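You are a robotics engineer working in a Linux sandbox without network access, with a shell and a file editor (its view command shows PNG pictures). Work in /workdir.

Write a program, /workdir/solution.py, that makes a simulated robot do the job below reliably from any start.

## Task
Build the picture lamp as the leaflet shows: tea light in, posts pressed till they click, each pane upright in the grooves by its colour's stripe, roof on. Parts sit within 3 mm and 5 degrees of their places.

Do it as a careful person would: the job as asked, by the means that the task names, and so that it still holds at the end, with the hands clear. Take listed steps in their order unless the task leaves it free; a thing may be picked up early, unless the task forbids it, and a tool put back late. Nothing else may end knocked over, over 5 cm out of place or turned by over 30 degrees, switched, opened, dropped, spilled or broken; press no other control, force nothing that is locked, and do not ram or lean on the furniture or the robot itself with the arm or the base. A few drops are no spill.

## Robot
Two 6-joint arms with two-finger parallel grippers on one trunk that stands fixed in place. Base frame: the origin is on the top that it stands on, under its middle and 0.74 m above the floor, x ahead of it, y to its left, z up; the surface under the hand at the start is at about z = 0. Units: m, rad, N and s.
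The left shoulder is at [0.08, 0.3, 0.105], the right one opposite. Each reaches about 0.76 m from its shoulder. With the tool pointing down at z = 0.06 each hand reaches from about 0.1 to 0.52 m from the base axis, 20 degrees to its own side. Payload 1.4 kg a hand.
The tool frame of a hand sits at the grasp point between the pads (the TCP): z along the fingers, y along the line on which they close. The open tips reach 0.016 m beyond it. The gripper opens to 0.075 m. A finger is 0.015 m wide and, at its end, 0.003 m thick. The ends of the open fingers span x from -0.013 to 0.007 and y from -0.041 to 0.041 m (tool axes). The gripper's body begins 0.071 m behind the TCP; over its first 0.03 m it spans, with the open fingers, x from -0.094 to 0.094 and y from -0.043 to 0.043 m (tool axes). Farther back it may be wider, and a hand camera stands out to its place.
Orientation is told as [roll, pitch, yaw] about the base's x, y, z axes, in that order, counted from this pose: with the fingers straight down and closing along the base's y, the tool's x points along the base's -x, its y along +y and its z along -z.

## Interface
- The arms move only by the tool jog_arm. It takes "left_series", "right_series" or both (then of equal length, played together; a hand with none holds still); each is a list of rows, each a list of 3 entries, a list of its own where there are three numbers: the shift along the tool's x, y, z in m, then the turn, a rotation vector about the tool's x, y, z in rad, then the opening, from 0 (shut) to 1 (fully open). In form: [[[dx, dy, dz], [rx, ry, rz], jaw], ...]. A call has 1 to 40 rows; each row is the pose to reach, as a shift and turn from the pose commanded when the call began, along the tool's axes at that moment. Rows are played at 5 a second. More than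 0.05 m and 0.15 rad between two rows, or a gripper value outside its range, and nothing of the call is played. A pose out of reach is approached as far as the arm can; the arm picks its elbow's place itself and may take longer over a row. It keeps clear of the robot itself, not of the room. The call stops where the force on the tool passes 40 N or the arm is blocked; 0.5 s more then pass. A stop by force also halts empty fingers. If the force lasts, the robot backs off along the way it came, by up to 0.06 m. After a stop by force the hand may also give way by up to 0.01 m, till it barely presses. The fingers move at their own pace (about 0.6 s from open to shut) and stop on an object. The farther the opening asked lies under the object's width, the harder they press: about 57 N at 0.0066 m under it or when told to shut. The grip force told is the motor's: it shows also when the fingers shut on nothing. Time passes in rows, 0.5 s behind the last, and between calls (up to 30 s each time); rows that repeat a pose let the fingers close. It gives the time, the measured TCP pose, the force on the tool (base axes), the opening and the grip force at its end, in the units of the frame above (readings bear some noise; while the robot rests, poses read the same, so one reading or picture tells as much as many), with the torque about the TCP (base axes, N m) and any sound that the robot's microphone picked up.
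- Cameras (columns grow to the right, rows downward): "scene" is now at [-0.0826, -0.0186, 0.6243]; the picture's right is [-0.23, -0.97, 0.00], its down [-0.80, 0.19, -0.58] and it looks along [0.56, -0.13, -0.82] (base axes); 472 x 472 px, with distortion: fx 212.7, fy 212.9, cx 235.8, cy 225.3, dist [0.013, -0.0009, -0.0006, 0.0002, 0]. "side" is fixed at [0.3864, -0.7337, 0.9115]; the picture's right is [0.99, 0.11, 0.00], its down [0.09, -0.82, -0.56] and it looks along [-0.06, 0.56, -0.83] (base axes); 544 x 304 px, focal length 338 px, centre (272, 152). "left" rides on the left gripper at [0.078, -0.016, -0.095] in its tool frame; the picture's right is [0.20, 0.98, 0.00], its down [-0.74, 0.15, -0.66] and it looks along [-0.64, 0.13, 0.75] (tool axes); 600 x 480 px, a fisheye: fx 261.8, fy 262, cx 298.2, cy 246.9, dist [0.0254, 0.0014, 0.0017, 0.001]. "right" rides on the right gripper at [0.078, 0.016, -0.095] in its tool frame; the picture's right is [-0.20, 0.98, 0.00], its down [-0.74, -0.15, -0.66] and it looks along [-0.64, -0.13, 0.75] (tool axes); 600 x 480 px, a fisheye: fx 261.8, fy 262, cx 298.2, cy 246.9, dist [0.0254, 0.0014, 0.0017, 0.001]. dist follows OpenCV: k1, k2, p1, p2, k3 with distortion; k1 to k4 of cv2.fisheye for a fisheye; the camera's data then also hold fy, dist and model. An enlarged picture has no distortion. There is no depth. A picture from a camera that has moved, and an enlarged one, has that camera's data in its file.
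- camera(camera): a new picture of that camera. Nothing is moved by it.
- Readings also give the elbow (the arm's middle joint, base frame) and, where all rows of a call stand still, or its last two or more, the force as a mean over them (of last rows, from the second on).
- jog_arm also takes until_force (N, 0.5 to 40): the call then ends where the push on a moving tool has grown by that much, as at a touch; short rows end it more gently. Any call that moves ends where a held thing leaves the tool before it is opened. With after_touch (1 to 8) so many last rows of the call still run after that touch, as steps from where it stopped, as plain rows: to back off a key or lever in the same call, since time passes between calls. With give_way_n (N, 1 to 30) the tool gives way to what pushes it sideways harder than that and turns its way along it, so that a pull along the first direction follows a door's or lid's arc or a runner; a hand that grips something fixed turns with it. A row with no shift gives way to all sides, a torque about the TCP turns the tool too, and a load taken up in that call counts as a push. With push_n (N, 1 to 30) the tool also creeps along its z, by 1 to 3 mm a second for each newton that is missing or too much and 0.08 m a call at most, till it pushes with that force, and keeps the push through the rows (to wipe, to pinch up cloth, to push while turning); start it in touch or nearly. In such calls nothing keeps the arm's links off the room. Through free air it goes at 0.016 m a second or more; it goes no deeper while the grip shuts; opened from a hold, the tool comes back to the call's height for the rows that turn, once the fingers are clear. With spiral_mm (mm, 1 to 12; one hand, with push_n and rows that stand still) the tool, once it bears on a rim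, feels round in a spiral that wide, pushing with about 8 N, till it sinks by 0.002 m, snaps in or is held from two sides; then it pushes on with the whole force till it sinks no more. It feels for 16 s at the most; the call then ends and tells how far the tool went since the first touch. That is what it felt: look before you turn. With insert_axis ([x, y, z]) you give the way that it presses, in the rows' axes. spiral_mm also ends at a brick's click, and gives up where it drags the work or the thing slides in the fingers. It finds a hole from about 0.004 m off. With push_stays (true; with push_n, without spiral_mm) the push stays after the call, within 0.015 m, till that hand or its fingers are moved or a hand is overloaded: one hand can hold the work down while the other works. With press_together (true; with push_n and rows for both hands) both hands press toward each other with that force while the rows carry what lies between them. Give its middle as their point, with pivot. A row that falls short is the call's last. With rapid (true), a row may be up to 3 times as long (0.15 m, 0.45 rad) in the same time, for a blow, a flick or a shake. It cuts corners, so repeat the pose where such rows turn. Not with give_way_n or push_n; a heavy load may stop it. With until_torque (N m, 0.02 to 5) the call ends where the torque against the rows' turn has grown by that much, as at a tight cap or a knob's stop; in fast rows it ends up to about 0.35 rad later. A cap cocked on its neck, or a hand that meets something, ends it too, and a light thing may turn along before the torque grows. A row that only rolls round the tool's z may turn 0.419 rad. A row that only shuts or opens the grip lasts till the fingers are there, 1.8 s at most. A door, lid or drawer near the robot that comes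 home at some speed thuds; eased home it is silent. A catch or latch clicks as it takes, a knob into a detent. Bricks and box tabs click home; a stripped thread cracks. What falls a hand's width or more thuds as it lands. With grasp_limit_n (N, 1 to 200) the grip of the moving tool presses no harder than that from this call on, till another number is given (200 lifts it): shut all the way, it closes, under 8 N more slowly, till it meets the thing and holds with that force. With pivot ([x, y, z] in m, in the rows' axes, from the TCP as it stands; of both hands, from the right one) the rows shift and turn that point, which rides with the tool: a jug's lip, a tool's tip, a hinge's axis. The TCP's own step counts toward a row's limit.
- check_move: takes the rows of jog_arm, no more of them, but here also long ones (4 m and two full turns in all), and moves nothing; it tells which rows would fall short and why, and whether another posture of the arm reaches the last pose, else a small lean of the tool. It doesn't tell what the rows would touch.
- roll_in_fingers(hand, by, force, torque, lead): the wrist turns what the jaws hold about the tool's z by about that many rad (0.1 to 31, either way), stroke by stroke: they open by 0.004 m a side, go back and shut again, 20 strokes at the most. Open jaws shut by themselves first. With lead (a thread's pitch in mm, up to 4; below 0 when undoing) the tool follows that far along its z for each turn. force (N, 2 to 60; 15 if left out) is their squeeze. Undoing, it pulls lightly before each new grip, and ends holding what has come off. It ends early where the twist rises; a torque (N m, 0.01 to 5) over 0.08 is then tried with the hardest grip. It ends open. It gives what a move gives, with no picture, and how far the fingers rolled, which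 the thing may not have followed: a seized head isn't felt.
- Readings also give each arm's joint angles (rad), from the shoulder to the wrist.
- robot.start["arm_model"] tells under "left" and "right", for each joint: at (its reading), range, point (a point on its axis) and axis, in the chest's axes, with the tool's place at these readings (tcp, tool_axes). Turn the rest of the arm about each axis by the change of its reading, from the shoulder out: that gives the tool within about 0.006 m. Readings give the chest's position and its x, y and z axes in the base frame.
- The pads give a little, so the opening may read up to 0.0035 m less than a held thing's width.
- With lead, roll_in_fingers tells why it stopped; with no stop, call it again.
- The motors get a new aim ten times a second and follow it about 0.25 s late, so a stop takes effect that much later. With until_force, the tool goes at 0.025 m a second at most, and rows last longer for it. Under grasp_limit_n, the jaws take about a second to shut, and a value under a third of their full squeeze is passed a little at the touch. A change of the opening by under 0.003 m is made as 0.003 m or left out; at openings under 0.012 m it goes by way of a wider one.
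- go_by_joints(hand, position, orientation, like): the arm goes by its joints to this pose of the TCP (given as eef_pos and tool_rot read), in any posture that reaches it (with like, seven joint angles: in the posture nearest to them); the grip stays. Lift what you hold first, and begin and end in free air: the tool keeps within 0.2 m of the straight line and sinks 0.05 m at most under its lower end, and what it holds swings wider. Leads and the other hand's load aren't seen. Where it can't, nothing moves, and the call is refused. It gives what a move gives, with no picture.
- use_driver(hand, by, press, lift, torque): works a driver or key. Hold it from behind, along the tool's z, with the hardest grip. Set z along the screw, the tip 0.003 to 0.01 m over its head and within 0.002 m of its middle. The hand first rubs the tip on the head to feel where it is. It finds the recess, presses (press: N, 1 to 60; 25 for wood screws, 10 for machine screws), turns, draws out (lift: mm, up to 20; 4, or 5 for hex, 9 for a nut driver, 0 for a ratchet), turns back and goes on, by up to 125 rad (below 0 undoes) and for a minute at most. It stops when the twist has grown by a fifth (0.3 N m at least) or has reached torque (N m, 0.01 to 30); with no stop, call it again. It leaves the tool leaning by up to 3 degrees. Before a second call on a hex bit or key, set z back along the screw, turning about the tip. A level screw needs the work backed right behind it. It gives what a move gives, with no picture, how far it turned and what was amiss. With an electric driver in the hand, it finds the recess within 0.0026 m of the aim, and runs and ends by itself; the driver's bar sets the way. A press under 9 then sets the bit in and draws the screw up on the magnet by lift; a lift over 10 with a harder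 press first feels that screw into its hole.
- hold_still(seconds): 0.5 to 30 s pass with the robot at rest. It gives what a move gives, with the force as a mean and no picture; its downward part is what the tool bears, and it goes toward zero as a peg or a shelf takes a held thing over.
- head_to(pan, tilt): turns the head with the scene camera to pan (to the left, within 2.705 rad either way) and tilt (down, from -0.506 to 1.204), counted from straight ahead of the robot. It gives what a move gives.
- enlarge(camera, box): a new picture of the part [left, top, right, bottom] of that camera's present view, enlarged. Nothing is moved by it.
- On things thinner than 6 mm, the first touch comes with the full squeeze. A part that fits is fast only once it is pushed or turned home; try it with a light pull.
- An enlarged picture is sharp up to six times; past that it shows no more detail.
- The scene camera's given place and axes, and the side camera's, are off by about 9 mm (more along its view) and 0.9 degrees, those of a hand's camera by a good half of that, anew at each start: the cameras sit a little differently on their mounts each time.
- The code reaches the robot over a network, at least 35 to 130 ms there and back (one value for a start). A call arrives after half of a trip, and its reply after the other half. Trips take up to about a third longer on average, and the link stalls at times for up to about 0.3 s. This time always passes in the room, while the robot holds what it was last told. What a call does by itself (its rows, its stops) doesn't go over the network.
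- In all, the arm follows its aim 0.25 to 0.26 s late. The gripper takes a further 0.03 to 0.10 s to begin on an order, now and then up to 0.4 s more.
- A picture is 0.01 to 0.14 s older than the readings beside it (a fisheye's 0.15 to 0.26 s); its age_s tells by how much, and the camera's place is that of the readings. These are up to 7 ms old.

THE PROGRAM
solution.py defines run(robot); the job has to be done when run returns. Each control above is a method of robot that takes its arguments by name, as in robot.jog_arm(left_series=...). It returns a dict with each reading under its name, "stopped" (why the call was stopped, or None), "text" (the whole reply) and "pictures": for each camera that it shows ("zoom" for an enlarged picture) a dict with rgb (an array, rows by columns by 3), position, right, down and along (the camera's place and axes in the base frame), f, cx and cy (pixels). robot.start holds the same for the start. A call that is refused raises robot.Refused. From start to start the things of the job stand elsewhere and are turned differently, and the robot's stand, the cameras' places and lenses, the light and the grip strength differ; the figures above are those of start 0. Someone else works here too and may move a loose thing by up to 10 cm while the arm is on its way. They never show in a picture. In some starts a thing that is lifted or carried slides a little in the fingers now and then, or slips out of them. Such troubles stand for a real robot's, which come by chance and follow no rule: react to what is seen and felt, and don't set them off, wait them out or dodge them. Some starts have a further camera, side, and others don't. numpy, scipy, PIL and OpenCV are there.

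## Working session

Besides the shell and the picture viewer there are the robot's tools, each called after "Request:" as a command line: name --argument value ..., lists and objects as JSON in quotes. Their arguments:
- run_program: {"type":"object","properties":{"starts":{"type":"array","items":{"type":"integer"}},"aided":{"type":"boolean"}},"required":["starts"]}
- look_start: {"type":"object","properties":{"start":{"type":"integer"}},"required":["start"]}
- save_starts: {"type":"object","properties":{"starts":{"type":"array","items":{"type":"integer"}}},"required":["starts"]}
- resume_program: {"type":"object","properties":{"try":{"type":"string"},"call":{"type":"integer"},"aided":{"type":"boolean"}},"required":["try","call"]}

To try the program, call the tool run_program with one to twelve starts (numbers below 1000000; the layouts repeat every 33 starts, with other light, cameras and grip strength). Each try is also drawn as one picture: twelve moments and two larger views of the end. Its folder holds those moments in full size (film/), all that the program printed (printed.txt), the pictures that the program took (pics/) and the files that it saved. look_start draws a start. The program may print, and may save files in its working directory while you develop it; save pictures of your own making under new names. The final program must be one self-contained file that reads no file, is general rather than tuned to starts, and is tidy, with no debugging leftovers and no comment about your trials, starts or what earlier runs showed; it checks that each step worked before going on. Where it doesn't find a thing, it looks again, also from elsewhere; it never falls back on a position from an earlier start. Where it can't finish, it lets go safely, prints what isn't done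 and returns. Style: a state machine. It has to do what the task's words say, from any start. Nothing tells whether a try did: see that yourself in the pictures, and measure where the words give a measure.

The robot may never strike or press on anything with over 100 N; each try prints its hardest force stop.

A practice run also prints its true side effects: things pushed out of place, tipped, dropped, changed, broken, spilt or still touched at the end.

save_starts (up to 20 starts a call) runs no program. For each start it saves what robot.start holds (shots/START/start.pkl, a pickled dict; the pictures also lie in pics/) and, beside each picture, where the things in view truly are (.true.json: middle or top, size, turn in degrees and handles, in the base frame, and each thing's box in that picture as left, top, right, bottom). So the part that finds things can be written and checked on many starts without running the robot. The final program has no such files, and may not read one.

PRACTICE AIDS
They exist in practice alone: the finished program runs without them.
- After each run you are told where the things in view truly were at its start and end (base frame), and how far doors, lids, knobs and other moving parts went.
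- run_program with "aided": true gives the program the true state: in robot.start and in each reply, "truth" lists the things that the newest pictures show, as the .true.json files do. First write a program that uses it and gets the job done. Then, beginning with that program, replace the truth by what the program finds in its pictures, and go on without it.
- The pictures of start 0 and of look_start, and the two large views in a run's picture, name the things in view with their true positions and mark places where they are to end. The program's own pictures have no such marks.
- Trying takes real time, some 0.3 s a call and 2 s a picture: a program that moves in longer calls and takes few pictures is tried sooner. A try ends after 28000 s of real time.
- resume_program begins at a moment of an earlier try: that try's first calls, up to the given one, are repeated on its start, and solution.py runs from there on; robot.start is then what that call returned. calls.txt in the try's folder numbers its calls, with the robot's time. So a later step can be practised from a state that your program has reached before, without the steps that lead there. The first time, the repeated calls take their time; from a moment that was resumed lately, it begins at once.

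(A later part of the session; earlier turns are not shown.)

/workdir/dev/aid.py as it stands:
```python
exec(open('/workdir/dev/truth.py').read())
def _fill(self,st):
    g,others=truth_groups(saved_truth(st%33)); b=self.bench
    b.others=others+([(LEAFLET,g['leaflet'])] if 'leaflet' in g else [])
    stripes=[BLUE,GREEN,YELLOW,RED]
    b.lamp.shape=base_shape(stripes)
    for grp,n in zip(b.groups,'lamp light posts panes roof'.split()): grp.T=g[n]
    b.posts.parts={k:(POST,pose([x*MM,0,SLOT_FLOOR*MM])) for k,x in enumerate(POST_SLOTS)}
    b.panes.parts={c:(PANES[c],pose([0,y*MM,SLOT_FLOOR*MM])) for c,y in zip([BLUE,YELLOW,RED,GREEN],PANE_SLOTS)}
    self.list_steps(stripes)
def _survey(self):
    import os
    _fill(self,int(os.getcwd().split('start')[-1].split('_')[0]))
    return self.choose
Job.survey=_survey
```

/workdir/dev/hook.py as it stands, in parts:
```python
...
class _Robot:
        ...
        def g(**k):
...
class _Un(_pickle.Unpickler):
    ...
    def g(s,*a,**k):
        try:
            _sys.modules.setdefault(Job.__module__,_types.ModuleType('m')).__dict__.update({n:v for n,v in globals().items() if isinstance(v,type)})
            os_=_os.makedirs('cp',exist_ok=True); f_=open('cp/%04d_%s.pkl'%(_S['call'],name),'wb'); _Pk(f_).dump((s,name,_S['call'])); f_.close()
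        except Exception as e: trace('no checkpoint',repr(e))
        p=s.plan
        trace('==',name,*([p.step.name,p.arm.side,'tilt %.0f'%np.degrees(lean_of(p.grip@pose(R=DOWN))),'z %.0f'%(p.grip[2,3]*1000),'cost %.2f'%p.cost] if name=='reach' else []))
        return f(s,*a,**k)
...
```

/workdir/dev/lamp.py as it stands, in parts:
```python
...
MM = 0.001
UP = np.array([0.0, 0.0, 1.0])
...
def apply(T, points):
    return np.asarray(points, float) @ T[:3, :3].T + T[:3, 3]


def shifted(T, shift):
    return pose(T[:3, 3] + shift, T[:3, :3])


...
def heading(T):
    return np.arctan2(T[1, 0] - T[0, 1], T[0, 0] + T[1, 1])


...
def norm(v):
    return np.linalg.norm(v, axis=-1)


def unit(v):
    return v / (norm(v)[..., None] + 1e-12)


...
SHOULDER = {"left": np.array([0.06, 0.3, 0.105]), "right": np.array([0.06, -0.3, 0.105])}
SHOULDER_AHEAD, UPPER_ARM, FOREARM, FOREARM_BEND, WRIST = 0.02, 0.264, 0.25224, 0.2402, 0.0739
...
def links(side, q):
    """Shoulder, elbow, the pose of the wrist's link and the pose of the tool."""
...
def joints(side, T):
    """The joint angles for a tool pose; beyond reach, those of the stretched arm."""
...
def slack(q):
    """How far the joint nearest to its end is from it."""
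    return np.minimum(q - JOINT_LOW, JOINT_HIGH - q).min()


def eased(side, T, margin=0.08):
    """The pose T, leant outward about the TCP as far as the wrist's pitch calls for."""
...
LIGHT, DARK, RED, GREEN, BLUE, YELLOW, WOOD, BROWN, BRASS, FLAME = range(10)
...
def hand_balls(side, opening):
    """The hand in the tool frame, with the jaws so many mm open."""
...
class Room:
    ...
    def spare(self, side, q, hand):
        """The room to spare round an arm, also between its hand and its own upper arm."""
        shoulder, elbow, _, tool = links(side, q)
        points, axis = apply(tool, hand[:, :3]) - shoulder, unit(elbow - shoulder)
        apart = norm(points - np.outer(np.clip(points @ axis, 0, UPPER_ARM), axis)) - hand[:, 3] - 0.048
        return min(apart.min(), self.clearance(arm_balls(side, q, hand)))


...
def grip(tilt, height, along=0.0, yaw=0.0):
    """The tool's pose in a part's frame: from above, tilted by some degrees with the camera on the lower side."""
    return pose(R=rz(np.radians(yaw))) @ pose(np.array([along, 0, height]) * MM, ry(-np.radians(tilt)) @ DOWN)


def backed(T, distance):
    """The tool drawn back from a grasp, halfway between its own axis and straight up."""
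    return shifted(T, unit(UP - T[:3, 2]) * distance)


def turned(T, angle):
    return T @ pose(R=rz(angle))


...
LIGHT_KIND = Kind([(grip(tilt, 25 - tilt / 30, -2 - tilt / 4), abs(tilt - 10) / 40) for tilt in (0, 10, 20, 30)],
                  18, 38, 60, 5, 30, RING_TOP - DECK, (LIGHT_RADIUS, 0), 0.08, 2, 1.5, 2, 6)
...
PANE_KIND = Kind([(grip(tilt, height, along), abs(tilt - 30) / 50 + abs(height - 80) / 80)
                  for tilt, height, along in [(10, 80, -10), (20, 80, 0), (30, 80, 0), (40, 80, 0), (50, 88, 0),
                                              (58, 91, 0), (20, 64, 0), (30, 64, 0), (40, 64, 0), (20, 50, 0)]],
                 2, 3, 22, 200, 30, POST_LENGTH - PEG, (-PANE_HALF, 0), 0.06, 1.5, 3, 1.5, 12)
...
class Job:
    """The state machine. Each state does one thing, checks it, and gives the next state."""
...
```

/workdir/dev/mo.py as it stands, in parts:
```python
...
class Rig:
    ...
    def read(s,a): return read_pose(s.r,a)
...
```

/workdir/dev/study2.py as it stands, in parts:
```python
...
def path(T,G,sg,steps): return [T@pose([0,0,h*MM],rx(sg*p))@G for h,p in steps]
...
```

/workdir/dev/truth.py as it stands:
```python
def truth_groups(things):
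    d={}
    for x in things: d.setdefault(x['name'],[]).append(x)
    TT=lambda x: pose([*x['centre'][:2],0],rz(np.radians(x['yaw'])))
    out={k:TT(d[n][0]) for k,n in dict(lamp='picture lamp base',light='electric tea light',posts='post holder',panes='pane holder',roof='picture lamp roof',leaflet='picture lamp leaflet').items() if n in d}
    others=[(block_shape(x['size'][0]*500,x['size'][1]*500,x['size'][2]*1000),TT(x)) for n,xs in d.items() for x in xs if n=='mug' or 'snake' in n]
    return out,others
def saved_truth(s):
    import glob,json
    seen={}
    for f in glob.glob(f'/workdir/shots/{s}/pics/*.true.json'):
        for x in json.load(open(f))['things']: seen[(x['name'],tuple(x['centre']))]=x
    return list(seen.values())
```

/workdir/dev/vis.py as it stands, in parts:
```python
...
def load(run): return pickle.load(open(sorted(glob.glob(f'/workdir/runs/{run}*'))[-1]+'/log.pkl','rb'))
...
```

```bash
cd /workdir && ls shots/2 shots/2/pics runs/019_start2 && cat dev/exp3.py && python3 - <<'E'
import pickle
d=pickle.load(open('runs/019_start2/d.pkl','rb'))
print(len(d))
import collections
print(collections.Counter([t[:160] for s,T,t in d]).most_common(12))
E
```

```text
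runs/019_start2:
calls.txt
d.pkl
film
film.png
pics
printed.txt
solution.py

shots/2:
pics
start.pkl

shots/2/pics:
000_left.json
000_left.png
000_left.true.json
000_right.json
000_right.png
000_right.true.json
000_scene.json
000_scene.png
000_scene.true.json
000_side.json
000_side.png
000_side.true.json
def run(robot):
    import pickle
    Job.survey=None; job=Job(robot); job.prepare(); rng=np.random.default_rng(0); data=[]
    for n in range(500):
        arm=job.bench.arms[n%2]; S=SHOULDER[arm.side]
        while 1:
            if n%5<3: a=rng.uniform(-1.6,1.6); r=rng.uniform(.05,.22); p=S+[r*np.cos(a),r*np.sin(a),0]
            else: p=np.array([rng.uniform(0,.16),rng.uniform(-.16,.16),0])
            p[2]=rng.uniform(.02,.2); d=p-S
            T=pose(p)@grip(rng.uniform(0,55),0,0,np.degrees(np.arctan2(d[1],d[0]))+rng.uniform(-110,110))
            q=joints(arm.side,T)
            if slack(q)>.03 and norm(gap(forward(arm.side,q),T))<1e-4: break
        D=inv(arm.reading)@T
        r=robot.check_move(**{arm.side+'_series':[[D[:3,3].tolist(),rotvec(D[:3,:3]).tolist(),0.8]]})
        data.append((arm.side,T,r['text']))
    pickle.dump(data,open('d.pkl','wb'))
500
[('every row is in reach', 340), ("right hand would fall short: row 1 (row 1: the arm would meet the robot's body; short by 0.047 m and 0.175 rad; no clear posture reaches the last pose from here", 2), ("left hand would fall short: row 1 (row 1: the arm would meet the robot's body; short by 0.007 m and 0.035 rad; no clear posture reaches the last pose from here;", 2), ("left hand would fall short: row 1 (row 1: the arm would meet the robot's body; short by 0.051 m and 0.157 rad; no clear posture reaches the last pose from here;", 2), ("right hand would fall short: row 1 (row 1: the arm would meet the robot's body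; short by 0.005 m and 0.017 rad; no clear posture reaches the last pose from here", 2), ("left hand would fall short: row 1 (row 1: the arm would meet the robot's body; short by 0.078 m and 0.349 rad; no clear posture reaches the last pose from here;", 1), ('left hand would fall short: row 1 (row 1: joint 4 at its end (1 is at the shoulder); short by 0.325 m and 1.571 rad; no clear posture reaches the last pose from', 1), ('left hand would fall short: row 1 (row 1: joint 4 at its end (1 is at the shoulder); short by 0.258 m and 1.117 rad; no clear posture reaches the last pose from', 1), ('left hand would fall short: row 1 (row 1: joint 4 at its end (1 is at the shoulder); short by 0.346 m and 0.925 rad; no clear posture reaches the last pose from', 1), ('right hand would fall short: row 1 (row 1: joint 4 at its end (1 is at the shoulder); short by 0.161 m and 0.559 rad; no clear posture reaches the last pose fro', 1), ('left hand would fall short: row 1 (row 1: joint 4 at its end (1 is at the shoulder); short by 0.185 m and 0.803 rad; no clear posture reaches the last pose from', 1), ("left hand would fall short: row 1 (row 1: the arm would meet the robot's body; short by 0.124 m and 0.489 rad; another posture of the arm reaches the last pose)", 1)]
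```

View /workdir/start0/pics/000_side.png

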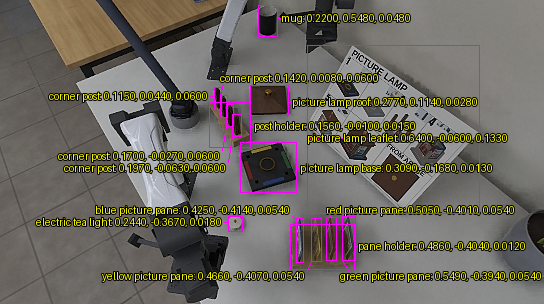

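```bash
cd /workdir && cat > dev/t.py <<'E'
import sys,pickle,time,re; sys.path.insert(0,'/workdir/dev')
exec(open('/workdir/dev/lamp.py').read()); exec(open('/workdir/dev/aid.py').read())
np.set_printoptions(precision=2,suppress=True,linewidth=200)
d=pickle.load(open('runs/019_start2/d.pkl','rb'))
# last pose verdicts
rows=[]
for s,T,t in d:
    ok='every row' in t or 'another posture' in t
    body="robot's body" in t and 'no clear posture' in t
    if not ok and not body: continue
    q=joints(s,T); hand=hand_balls(s,60)
    sh,el,wr,tool=links(s,q)
    pts,axis=apply(tool,hand[:,:3])-sh,unit(el-sh)
    ap=norm(pts-np.outer(np.clip(pts@axis,0,UPPER_ARM),axis))-hand[:,3]
    k=ap.argmin()
    P=apply(tool,hand[:,:3])
    col=np.hypot(*(P[:,:2]-SHOULDER[s][:2]).T)-hand[:,3]
    col=np.where(P[:,2]-hand[:,3]<0.105,col,1)
    if ap[k]<0.075 or (col.min()<0.07): rows.append((ap[k]*1000,ok,hand[k]*1000,pts[k]@axis*1000,col.min()*1000,hand[col.argmin()]*1000,P[col.argmin(),2]*1000,re.findall(r'short by (\S+) m',t)))
for r in sorted(rows,key=lambda r:r[0]): print('%5.1f'%r[0],'ok ' if r[1] else 'NO ',r[2].round(),'along %.0f'%r[3],'col %.0f'%r[4],r[5].round(),'z%.0f'%r[6],r[7])
E
python3 dev/t.py | head -150
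```

```text
-14.9 NO  [  88.   18. -107.   21.] along 86 col 58 [  1.  38. -28.   6.] z103 ['0.072']
 -9.0 NO  [-10. -32. -76.  18.] along -3 col 3 [-10. -32. -76.  18.] z100 ['0.098']
 -8.5 NO  [  55.    9. -115.   12.] along 39 col 20 [  88.   18. -107.   21.] z121 ['0.129']
 -8.3 NO  [-10.  32. -76.  18.] along 1 col 6 [ -1.  42. -42.   9.] z78 ['0.1']
 -6.2 NO  [  88.   18. -107.   21.] along 6 col 6 [  88.   18. -107.   21.] z118 ['0.123']
 -5.7 NO  [  88.   18. -107.   21.] along 85 col 67 [  1.  38. -28.   6.] z107 ['0.058']
 -5.3 NO  [  88.   18. -107.   21.] along 16 col -6 [  88.   18. -107.   21.] z111 ['0.118']
 -4.3 NO  [ -1.  42. -42.   9.] along -2 col 11 [ -1.  42. -42.   9.] z101 ['0.084']
 -3.2 NO  [ -1.  42. -42.   9.] along -0 col 12 [ -1.  42. -42.   9.] z104 ['0.087']
  2.2 NO  [  88.   18. -107.   21.] along 78 col 70 [  1. -38. -28.   6.] z106 ['0.076']
  3.5 NO  [  88.  -18. -107.   21.] along 29 col 108 [ -1. -42. -42.   9.] z111 ['0.087']
  5.1 NO  [  88.  -18. -107.   21.] along 55 col 93 [  3. -35. -16.   4.] z103 ['0.051']
  7.3 NO  [  88.  -18. -107.   21.] along -16 col 11 [  88.  -18. -107.   21.] z86 ['0.149']
 10.5 NO  [  88.   18. -107.   21.] along 14 col 121 [  3.  35. -16.   4.] z101 ['0.06']
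 11.5 NO  [  88.  -18. -107.   21.] along 11 col 10 [  88.  -18. -107.   21.] z104 ['0.144']
 12.5 NO  [  88.   18. -107.   21.] along 72 col 56 [  1.  38. -28.   6.] z105 ['0.064']
 12.6 NO  [  88.   18. -107.   21.] along -27 col 14 [  88.   18. -107.   21.] z77 ['0.139']
 13.0 NO  [  1.  38. -28.   6.] along -8 col 30 [  1.  38. -28.   6.] z109 ['0.052']
 14.6 NO  [-10.  32. -76.  18.] along -26 col 34 [-10.  32. -76.  18.] z100 ['0.079']
 14.6 NO  [ -1.  42. -42.   9.] along -16 col 34 [ -1.  42. -42.   9.] z105 ['0.076']
 14.9 NO  [  88.   18. -107.   21.] along 36 col 133 [  3.  35. -16.   4.] z107 ['0.067']
 16.7 NO  [  3. -35. -16.   4.] along -14 col 33 [  1. -38. -28.   6.] z111 ['0.054']
 16.8 NO  [  88.  -18. -107.   21.] along 97 col 61 [ 4. 34. -6.  3.] z105 ['0.018']
 17.1 NO  [-32.  32. -76.  18.] along -29 col 36 [-32.  42. -42.   9.] z64 ['0.089']
 17.1 NO  [  88.  -18. -107.   21.] along 4 col 155 [  1. -38. -28.   6.] z104 ['0.095']
 17.3 NO  [-10.  32. -76.  18.] along -19 col 34 [-10.  32. -76.  18.] z112 ['0.063']
 19.5 NO  [-10.  32. -76.  18.] along -20 col 35 [-10.  32. -76.  18.] z103 ['0.172']
 19.9 NO  [-10. -32. -76.  18.] along 10 col 32 [ -1. -42. -42.   9.] z102 ['0.042']
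 20.3 NO  [  88.  -18. -107.   21.] along 108 col 1000 [ -3. -31.  15.   1.] z112 ['0.016']
 21.2 NO  [  88.  -18. -107.   21.] along -8 col 180 [  4. -34.  -6.   3.] z107 ['0.051']
 21.2 NO  [  88.   18. -107.   21.] along 14 col 20 [  88.   18. -107.   21.] z104 ['0.115']
 21.8 NO  [  88.  -18. -107.   21.] along 8 col 27 [  88.  -18. -107.   21.] z122 ['0.098']
 22.3 NO  [  88.   18. -107.   21.] along 18 col 139 [ -1. -42. -42.   9.] z112 ['0.083']
 22.7 NO  [  25.    0. -120.   14.] along -26 col 31 [  88.  -18. -107.   21.] z52 ['0.158']
 23.7 NO  [  88.  -18. -107.   21.] along 31 col 95 [ -1.  42. -42.   9.] z103 ['0.075']
 23.7 NO  [-47.  42. -42.   9.] along -22 col 39 [-47.  42. -42.   9.] z95 ['0.063']
 24.9 NO  [-10.  32. -76.  18.] along -12 col 38 [-10.  32. -76.  18.] z110 ['0.051']
 25.5 NO  [  88.  -18. -107.   21.] along 118 col 1000 [ -3. -31.  15.   1.] z130 ['0.004']
 26.0 NO  [  88.   18. -107.   21.] along -31 col 24 [  88.   18. -107.   21.] z72 ['0.115']
 26.7 ok  [  88.  -18. -107.   21.] along 119 col 1000 [ -3. -31.  15.   1.] z120 ['0.109']
 27.1 NO  [  88.  -18. -107.   21.] along 72 col 46 [  1. -38. -28.   6.] z103 ['0.071']
 27.6 NO  [  88.  -18. -107.   21.] along 34 col 134 [-10. -32. -76.  18.] z122 ['0.034']
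 29.8 NO  [  1. -38. -28.   6.] along -16 col 53 [  3. -35. -16.   4.] z102 ['0.052']
 30.4 NO  [ -1. -42. -42.   9.] along -14 col 45 [ -1. -42. -42.   9.] z114 ['0.039']
 30.7 ok  [  88.   18. -107.   21.] along 123 col 1000 [ -3. -31.  15.   1.] z127 []
 31.0 NO  [-10. -32. -76.  18.] along -30 col 51 [-10. -32. -76.  18.] z107 ['0.097']
 31.1 NO  [  3. -35. -16.   4.] along -19 col 47 [  3. -35. -16.   4.] z104 ['0.023']
 32.1 ok  [  88.   18. -107.   21.] along 93 col 1000 [ -3. -31.  15.   1.] z114 []
 32.4 NO  [-10.  32. -76.  18.] along -37 col 52 [ -1.  42. -42.   9.] z64 ['0.079']
 32.9 ok  [  88.  -18. -107.   21.] along 64 col 123 [ 6. 31. 15.  1.] z61 []
 33.7 NO  [  88.   18. -107.   21.] along -45 col 50 [  88.   18. -107.   21.] z87 ['0.104']
 34.0 NO  [-10.  32. -76.  18.] along -31 col 51 [ -1.  42. -42.   9.] z69 ['0.078']
 34.0 NO  [ -1.  42. -42.   9.] along -34 col 51 [ -1.  42. -42.   9.] z95 ['0.038']
 34.2 NO  [  88.   18. -107.   21.] along 33 col 90 [ -1. -42. -42.   9.] z105 ['0.004']
 34.5 NO  [  88.   18. -107.   21.] along 52 col 122 [ 4. 34. -6.  3.] z106 ['0.005']
 34.8 NO  [  88.   18. -107.   21.] along -1 col 49 [  88.   18. -107.   21.] z119 ['0.047']
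 35.0 NO  [  55.   -9. -115.   12.] along -33 col 43 [  88.  -18. -107.   21.] z71 ['0.118']
 35.9 NO  [ -1.  42. -42.   9.] along -13 col 56 [  1.  38. -28.   6.] z107 ['0.027']
 36.7 NO  [  88.  -18. -107.   21.] along -43 col 55 [  88.  -18. -107.   21.] z95 ['0.065']
 37.6 NO  [-10.  32. -76.  18.] along -37 col 55 [ -1.  42. -42.   9.] z64 ['0.064']
 39.1 NO  [  88.  -18. -107.   21.] along -36 col 57 [  88.  -18. -107.   21.] z96 ['0.076']
 40.9 ok  [  88.  -18. -107.   21.] along 37 col 111 [  4. -34.  -6.   3.] z106 []
 42.0 NO  [  88.  -18. -107.   21.] along -18 col 59 [  88.  -18. -107.   21.] z108 ['0.017']
 42.6 NO  [  88.  -18. -107.   21.] along -36 col 58 [  88.  -18. -107.   21.] z101 ['0.113']
 45.0 NO  [-10.  32. -76.  18.] along -31 col 61 [ -1.  42. -42.   9.] z73 ['0.102']
 45.9 NO  [  88.  -18. -107.   21.] along -63 col 54 [  88.  -18. -107.   21.] z68 ['0.142']
 46.1 NO  [  1. -38. -28.   6.] along -7 col 69 [  4. -33.   2.   3.] z104 ['0.007']
 46.3 ok  [  88.  -18. -107.   21.] along -13 col 64 [  88.  -18. -107.   21.] z117 ['0.087']
 46.5 ok  [  88.   18. -107.   21.] along 96 col 1000 [ -3. -31.  15.   1.] z143 []
 47.0 NO  [-32.  32. -76.  18.] along -26 col 64 [-47.  42. -42.   9.] z87 ['0.034']
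 47.6 ok  [  88.   18. -107.   21.] along -28 col 62 [  88.   18. -107.   21.] z112 []
 47.7 ok  [  88.  -18. -107.   21.] along 0 col 150 [ -1. -42. -42.   9.] z94 []
 47.8 ok  [ -1.  42. -42.   9.] along -11 col 69 [  3.  35. -16.   4.] z106 []
 48.3 ok  [  88.  -18. -107.   21.] along -32 col 1000 [ -3. -31.  15.   1.] z126 []
 49.4 ok  [  88.  -18. -107.   21.] along 54 col 125 [  1.  38. -28.   6.] z105 []
 49.7 ok  [-10.  32. -76.  18.] along -34 col 65 [-10.  32. -76.  18.] z109 []
 50.9 ok  [  88.  -18. -107.   21.] along 105 col 99 [ 6. 31. 15.  1.] z106 []
 50.9 ok  [  88.  -18. -107.   21.] along -24 col 67 [  88.  -18. -107.   21.] z107 []
 50.9 ok  [  88.  -18. -107.   21.] along 4 col 1000 [ -3. -31.  15.   1.] z156 []
 51.1 ok  [  88.   18. -107.   21.] along -52 col 68 [  88.   18. -107.   21.] z93 []
 51.3 ok  [ -1.  42. -42.   9.] along -19 col 75 [  1.  38. -28.   6.] z103 []
 51.5 ok  [  88.  -18. -107.   21.] along 36 col 143 [ 6. 31. 15.  1.] z105 []
 51.7 ok  [  88.   18. -107.   21.] along -32 col 67 [  88.   18. -107.   21.] z106 []
 51.8 NO  [ -1.  42. -42.   9.] along -21 col 75 [  1.  38. -28.   6.] z104 ['0.025']
 52.1 ok  [-10.  32. -76.  18.] along -9 col 68 [  88.  -18. -107.   21.] z124 []
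 52.3 ok  [  88.  -18. -107.   21.] along 97 col 1000 [ -3. -31.  15.   1.] z110 []
 52.7 ok  [  88.  -18. -107.   21.] along 128 col 1000 [ -3. -31.  15.   1.] z131 []
 52.8 ok  [  88.  -18. -107.   21.] along 65 col 158 [  4. -33.   2.   3.] z102 []
 52.8 ok  [ -1. -42. -42.   9.] along -14 col 79 [  3. -35. -16.   4.] z102 []
 52.9 NO  [ -1. -42. -42.   9.] along -44 col 72 [ -1. -42. -42.   9.] z95 ['0.034']
 53.5 ok  [  88.  -18. -107.   21.] along -57 col 66 [  88.  -18. -107.   21.] z77 []
 53.6 ok  [  55.   -9. -115.   12.] along -33 col 64 [  88.  -18. -107.   21.] z86 []
 53.6 ok  [  4. -34.  -6.   3.] along -23 col 75 [  5. -32.   9.   2.] z106 []
 53.9 ok  [-10.  32. -76.  18.] along -30 col 62 [  88.   18. -107.   21.] z73 ['0.157']
 53.9 ok  [  88.   18. -107.   21.] along -34 col 67 [  88.   18. -107.   21.] z93 []
 54.5 ok  [  88.   18. -107.   21.] along -20 col 70 [  88.   18. -107.   21.] z113 []
 55.1 ok  [  88.   18. -107.   21.] along 49 col 155 [  1. -38. -28.   6.] z111 []
 55.6 ok  [-10. -32. -76.  18.] along -28 col 71 [-10. -32. -76.  18.] z110 []
 56.0 ok  [  88.   18. -107.   21.] along -6 col 190 [ -1.  42. -42.   9.] z112 []
 56.1 ok  [-20.  34.  -6.   3.] along -20 col 77 [-8. 32.  9.  2.] z106 []
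 57.2 ok  [  88.   18. -107.   21.] along 42 col 91 [  1.  38. -28.   6.] z107 []
 57.7 ok  [  88.   18. -107.   21.] along 1 col 207 [ 4. 34. -6.  3.] z103 []
 58.2 ok  [  88.  -18. -107.   21.] along 90 col 1000 [ -3. -31.  15.   1.] z123 []
 58.3 ok  [  88.  -18. -107.   21.] along 52 col 1000 [ -3. -31.  15.   1.] z151 []
 58.4 ok  [  88.  -18. -107.   21.] along -17 col 1000 [ -3. -31.  15.   1.] z120 []
 58.7 ok  [  88.   18. -107.   21.] along -55 col 70 [  88.   18. -107.   21.] z81 []
 58.8 ok  [  88.   18. -107.   21.] along 88 col 1000 [ -3. -31.  15.   1.] z147 []
 59.4 ok  [-32. -42. -42.   9.] along -35 col 79 [-32. -42. -42.   9.] z104 []
 59.4 ok  [  88.   18. -107.   21.] along 66 col 1000 [ -3. -31.  15.   1.] z135 []
 59.4 ok  [  88.  -18. -107.   21.] along -48 col 78 [  88.  -18. -107.   21.] z107 []
 59.6 ok  [ -1. -42. -42.   9.] along -29 col 84 [  1. -38. -28.   6.] z100 []
 59.8 ok  [-10. -32. -76.  18.] along -49 col 74 [-10. -32. -76.  18.] z82 []
 60.1 ok  [  88.   18. -107.   21.] along 19 col 1000 [ -3. -31.  15.   1.] z129 []
 60.2 NO  [ -1. -42. -42.   9.] along -45 col 79 [ -1. -42. -42.   9.] z99 ['0.007']
 60.8 ok  [  88.   18. -107.   21.] along 60 col 1000 [ -3. -31.  15.   1.] z154 []
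 60.8 ok  [  88.  -18. -107.   21.] along -24 col 1000 [ -3. -31.  15.   1.] z128 []
 61.1 ok  [  88.   18. -107.   21.] along 30 col 151 [  4. -33.   2.   3.] z102 []
 61.7 NO  [  88.   18. -107.   21.] along -76 col 67 [  88.   18. -107.   21.] z61 ['0.14']
 62.1 ok  [  88.  -18. -107.   21.] along -30 col 196 [  5. -32.   9.   2.] z103 []
 62.1 ok  [ 6. 31. 15.  1.] along -27 col 1000 [ -3. -31.  15.   1.] z122 []
 63.7 ok  [  88.   18. -107.   21.] along -53 col 75 [  88.   18. -107.   21.] z80 []
 63.7 ok  [-10.  32. -76.  18.] along -43 col 83 [ -1.  42. -42.   9.] z67 []
 63.9 ok  [  88.   18. -107.   21.] along -14 col 152 [ 4. 34. -6.  3.] z103 []
 64.4 ok  [  88.  -18. -107.   21.] along -24 col 1000 [ -3. -31.  15.   1.] z147 []
 64.6 ok  [  88.   18. -107.   21.] along -0 col 1000 [ -3. -31.  15.   1.] z162 []
 64.7 ok  [  88.  -18. -107.   21.] along 104 col 1000 [ -3. -31.  15.   1.] z121 []
 64.7 ok  [  88.   18. -107.   21.] along 23 col 198 [  3.  35. -16.   4.] z105 []
 65.1 ok  [  88.   18. -107.   21.] along 75 col 167 [  4. -34.  -6.   3.] z106 []
 65.6 ok  [  88.   18. -107.   21.] along 76 col 1000 [ -3. -31.  15.   1.] z114 []
 66.1 ok  [  88.  -18. -107.   21.] along 15 col 1000 [ -3. -31.  15.   1.] z140 []
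 66.7 ok  [  88.  -18. -107.   21.] along -33 col 86 [  88.  -18. -107.   21.] z99 ['0.124']
 66.7 ok  [ -7.  35. -16.   4.] along -19 col 88 [-8. 32.  9.  2.] z102 ['0.279']
 67.5 ok  [  88.  -18. -107.   21.] along 54 col 1000 [ -3. -31.  15.   1.] z183 []
 68.1 ok  [-10. -32. -76.  18.] along -47 col 88 [-10. -32. -76.  18.] z100 []
 68.8 ok  [  88.  -18. -107.   21.] along 94 col 1000 [ -3. -31.  15.   1.] z159 []
 68.8 ok  [  3.  35. -16.   4.] along -23 col 90 [ 4. 33.  2.  3.] z105 []
 69.5 ok  [  88.  -18. -107.   21.] along -32 col 1000 [ -3. -31.  15.   1.] z138 []
 69.5 ok  [  3.  35. -16.   4.] along -21 col 92 [ 5. 32.  9.  2.] z102 []
 69.5 ok  [-47.  42. -42.   9.] along -13 col 93 [-37.  38. -28.   6.] z109 ['0.192']
 70.3 ok  [  88.   18. -107.   21.] along -42 col 88 [  88.   18. -107.   21.] z114 []
 70.9 ok  [  88.   18. -107.   21.] along 16 col 1000 [ -3. -31.  15.   1.] z160 []
 71.6 ok  [-10. -32. -76.  18.] along -50 col 91 [-10. -32. -76.  18.] z104 []
 71.9 ok  [  88.   18. -107.   21.] along 3 col 1000 [ -3. -31.  15.   1.] z156 []
 71.9 NO  [ -1. -42. -42.   9.] along -39 col 92 [ -1. -42. -42.   9.] z108 ['0.005']
 72.3 ok  [  88.  -18. -107.   21.] along -78 col 73 [  88.  -18. -107.   21.] z53 []
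 72.3 ok  [  1. -38. -28.   6.] along -17 col 97 [  4. -33.   2.   3.] z103 []
 72.4 ok  [  88.   18. -107.   21.] along -34 col 90 [  88.   18. -107.   21.] z95 []
 72.6 ok  [  88.   18. -107.   21.] along 24 col 183 [  3.  35. -16.   4.] z109 []
 73.3 ok  [-10. -32. -76.  18.] along -35 col 97 [ -1. -42. -42.   9.] z91 []
 73.6 ok  [  88.   18. -107.   21.] along 48 col 151 [ -1.  42. -42.   9.] z106 []
```

```bash
cd /workdir && cat > dev/t.py <<'E'
import sys,pickle,time,re; sys.path.insert(0,'/workdir/dev')
exec(open('/workdir/dev/lamp.py').read()); exec(open('/workdir/dev/aid.py').read())
np.set_printoptions(precision=2,suppress=True,linewidth=200)
class R:
    start=pickle.load(open('/workdir/shots/0/start.pkl','rb'))
for st in range(33):
    job=Job(R); _fill(job,st); b=job.bench
    print(st,*['%s %s %4.0f'%(g.name[:5],(g.T[:2,3]*1000).round(),np.degrees(heading(g.T))) for g in b.groups])
def show(st,group,part,kind,grips,turns):
    job=Job(R); _fill(job,st); b=job.bench; g=getattr(b,group)
    T=g.T@(g.parts[part][1] if part is not None else np.eye(4))
    for arm in b.arms:
        room=b.room(arm); hand=hand_balls(arm.side,kind.opening)
        for name,G in grips:
            out=[]
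            for k in range(turns):
                tool=turned(T,2*np.pi*k/turns)@G
                ps=[tool, shifted(tool, UP * kind.lift * MM / 2), eased(arm.side, backed(tool, 0.06), 0.2)]
                qs=[joints(arm.side,P) for P in ps]
                sl=min(slack(q) for q in qs)
                if sl<0.02: continue
                cl=[room.spare(arm.side,q,hand)*1000 for q in qs]
                if cl[0]>-12: out.append('%d:%.2f/%s'%(k*360/turns,sl,np.array(cl).round().astype(int).tolist()))
            if out: print(arm.side,name,*out)
show(2,'light',None,LIGHT_KIND,[(t,grip(t,8.5+16*np.cos(np.radians(t))+7.3*abs(np.sin(np.radians(t))),-2-t/4)) for t in (-30,-20,-10,0,10,20,30,40,45)],18)
show(8,'panes',BLUE,PANE_KIND,[((t,h,a),grip(t,h,a)) for t in (-30,-20,-10,0,10,20,30,45,58) for h in (50,64,80,90) for a in (-20,0,20)],2)
E
python3 dev/t.py
```

```text
0 base [ 309. -168.]  -65 tea l [ 244. -367.]   19 post  [156. -10.]  -52 pane  [ 486. -404.]  -81 roof [277. 114.]  -81
1 base [358.  41.]  138 tea l [ 97. 115.]  156 post  [361. 352.] -108 pane  [ 227. -107.] -145 roof [505. 203.] -172
2 base [394. 323.]  164 tea l [142. 273.]  175 post  [275. 631.] -131 pane  [307.  84.]  -96 roof [461. 645.]  -67
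3 base [424.  86.]  106 tea l [186.  66.]  -37 post  [246. 294.]  -71 pane  [ 427. -226.] -121 roof [435. 322.]   -7
4 base [478. -13.]   19 tea l [284. -81.]  170 post  [219. 146.] -111 pane  [ 217. -191.] -109 roof [413. 200.] -177
5 base [251. 160.]   22 tea l [ 65. 122.] -166 post  [449. 299.] -136 pane  [ 204. -159.] -124 roof [496. 136.] -139
6 base [384. -97.]  -75 tea l [ 255. -230.] -130 post  [195. 144.] -103 pane  [ 399. -297.] -126 roof [436. 140.] -140
7 base [378. -13.] -146 tea l [193.  53.]  103 post  [495. 367.] -156 pane  [ 172. -171.] -110 roof [521. 163.]  -90
8 base [ 462. -121.]  166 tea l [208. -71.]  149 post  [216. 157.]  -92 pane  [ 212. -325.]  -84 roof [499. 156.]    6
9 base [225. -63.] -132 tea l [ 332. -239.] -134 post  [212. 184.] -121 pane  [ 266. -410.]  -96 roof [428. 117.]  -91
10 base [236. 193.]  -31 tea l [184.  14.]   68 post  [370. 425.] -130 pane  [ 191. -165.] -117 roof [593. 203.]   70
11 base [263. 136.]  110 tea l [158. -10.]  126 post  [381. 382.] -110 pane  [ 285. -132.] -146 roof [563. 235.]  179
12 base [341.  33.]  148 tea l [147. -39.]  -37 post  [251. 255.]  -82 pane  [ 445. -211.] -117 roof [458. 303.]  -85
13 base [356.  20.]   20 tea l [167.  82.]   46 post  [423. 265.] -123 pane  [ 219. -172.]  -94 roof [545. 153.]  -29
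14 base [383.  -1.]  126 tea l [257. 150.]  -98 post  [431. 303.] -167 pane  [ 196. -122.] -157 roof [556. 185.]  -69
15 base [392.  50.]   32 tea l [275. 153.] -109 post  [461. 274.] -161 pane  [ 215. -119.] -161 roof [617. 206.]  120
16 base [ 252. -229.] -160 tea l [ 324. -403.]  -40 post  [254.  46.] -108 pane  [ 325. -548.] -102 roof [505.  -1.]  -79
17 base [ 451. -150.] -169 tea l [ 187. -153.]   92 post  [232. 145.] -105 pane  [ 405. -364.]  -88 roof [436. 167.]  142
18 base [ 220. -166.]   70 tea l [ 296. -326.]   23 post  [169.  57.]  -84 pane  [ 456. -398.]  -51 roof [361.  49.]   24
19 base [373. -97.] -102 tea l [ 113. -125.]  173 post  [186.  34.]  -93 pane  [ 420. -310.]  -95 roof [401. 187.]  177
20 base [318. 239.] -118 tea l [164. 132.] -164 post  [197. 505.]  -63 pane  [243.   3.] -100 roof [396. 506.]  123
21 base [375.  -4.]  -34 tea l [232.  84.]   83 post  [396. 198.] -136 pane  [164. -20.] -138 roof [608. 162.]   -1
22 base [472. -22.]    2 tea l [172. -19.] -116 post  [221. 230.] -118 pane  [ 408. -255.] -120 roof [431. 323.]   42
23 base [266. 260.] -150 tea l [117. 166.]   84 post  [150. 497.]  -72 pane  [352.  28.]  -81 roof [341. 501.]  170
24 base [319. 211.] -175 tea l [141.  92.]  -80 post  [143. 554.] -105 pane  [397. -14.]  -71 roof [361. 441.]    8
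25 base [458. -74.] -153 tea l [ 310. -160.]  -57 post  [213. 150.]  -93 pane  [ 271. -387.]  -66 roof [384. 190.]   26
26 base [197.  75.]   97 tea l [136. -48.]  -45 post  [339. 233.]  -96 pane  [ 364. -164.]  -63 roof [489. 113.]  -19
27 base [220. -77.] -112 tea l [ 151. -213.]  125 post  [300. 167.] -130 pane  [ 360. -345.]  -76 roof [439. -67.]   21
28 base [294. 266.]   81 tea l [158. 266.]   -4 post  [223. 479.]  -84 pane  [186. -19.] -116 roof [380. 516.] -134
29 base [ 411. -137.]   66 tea l [236. -60.]   50 post  [158.  70.]  -99 pane  [ 253. -328.]  -96 roof [339.  95.] -116
30 base [ 366. -257.]   33 tea l [ 153. -263.]  157 post  [250.  33.]  -54 pane  [ 307. -512.]  -94 roof [491.  30.]   72
31 base [ 437. -217.]   37 tea l [ 144. -216.]  -71 post  [184.  -3.]  -53 pane  [ 369. -436.]  -98 roof [447.  22.] -151
32 base [394. -21.]   16 tea l [195. 147.]   71 post  [434. 314.] -135 pane  [ 160. -102.] -100 roof [522. 141.] -116
left -30 200:0.20/[-2, -1, 1] 220:0.20/[2, 2, 9] 240:0.20/[-4, -4, -9]
left -20 100:0.20/[-10, -8, -11] 200:0.20/[-5, -3, 2] 220:0.20/[1, 1, 0] 240:0.20/[-5, -9, -19]
left -10 100:0.20/[-11, -13, -22] 200:0.20/[-6, -4, 4] 220:0.20/[-2, -4, -10]
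left 0 200:0.20/[-4, -3, -4]
right 40 300:0.54/[-2, -2, 22]
right 45 280:0.52/[-10, -10, 13] 300:0.58/[4, 4, 24] 320:0.19/[-5, 1, -17]
left (45, 64, -20) 0:0.34/[-10, -1, 11]
left (45, 80, -20) 0:0.25/[0, 5, 21]
left (45, 90, -20) 0:0.19/[3, 9, 25]
left (58, 64, -20) 0:0.48/[-9, -3, 11]
left (58, 80, -20) 0:0.48/[-3, 2, 20]
left (58, 80, 0) 0:0.48/[-9, 1, 22]
left (58, 80, 20) 0:0.44/[-9, 0, 23]
left (58, 90, -20) 0:0.48/[1, 7, 24]
left (58, 90, 0) 0:0.48/[-3, 8, 26]
left (58, 90, 20) 0:0.40/[-3, 8, 29]
right (-30, 50, 0) 0:0.14/[-5, 9, 4]
right (-30, 50, 20) 0:0.18/[8, 9, 6]
right (-30, 64, 20) 0:0.12/[9, 9, 7]
right (-30, 80, 20) 0:0.05/[9, 9, 20]
right (-20, 50, 0) 0:0.05/[0, 9, 4]
right (-20, 50, 20) 0:0.20/[5, 9, 6]
right (-20, 64, 20) 0:0.16/[9, 9, 8]
right (-20, 80, 20) 0:0.08/[9, 9, 21]
right (-10, 50, 20) 0:0.20/[7, 9, 6]
right (-10, 64, 20) 0:0.11/[9, 9, 8]
right (0, 50, 20) 0:0.15/[8, 9, 6]
right (0, 64, 20) 0:0.03/[9, 9, 8]
right (10, 50, 20) 0:0.03/[-2, 6, 6]
```

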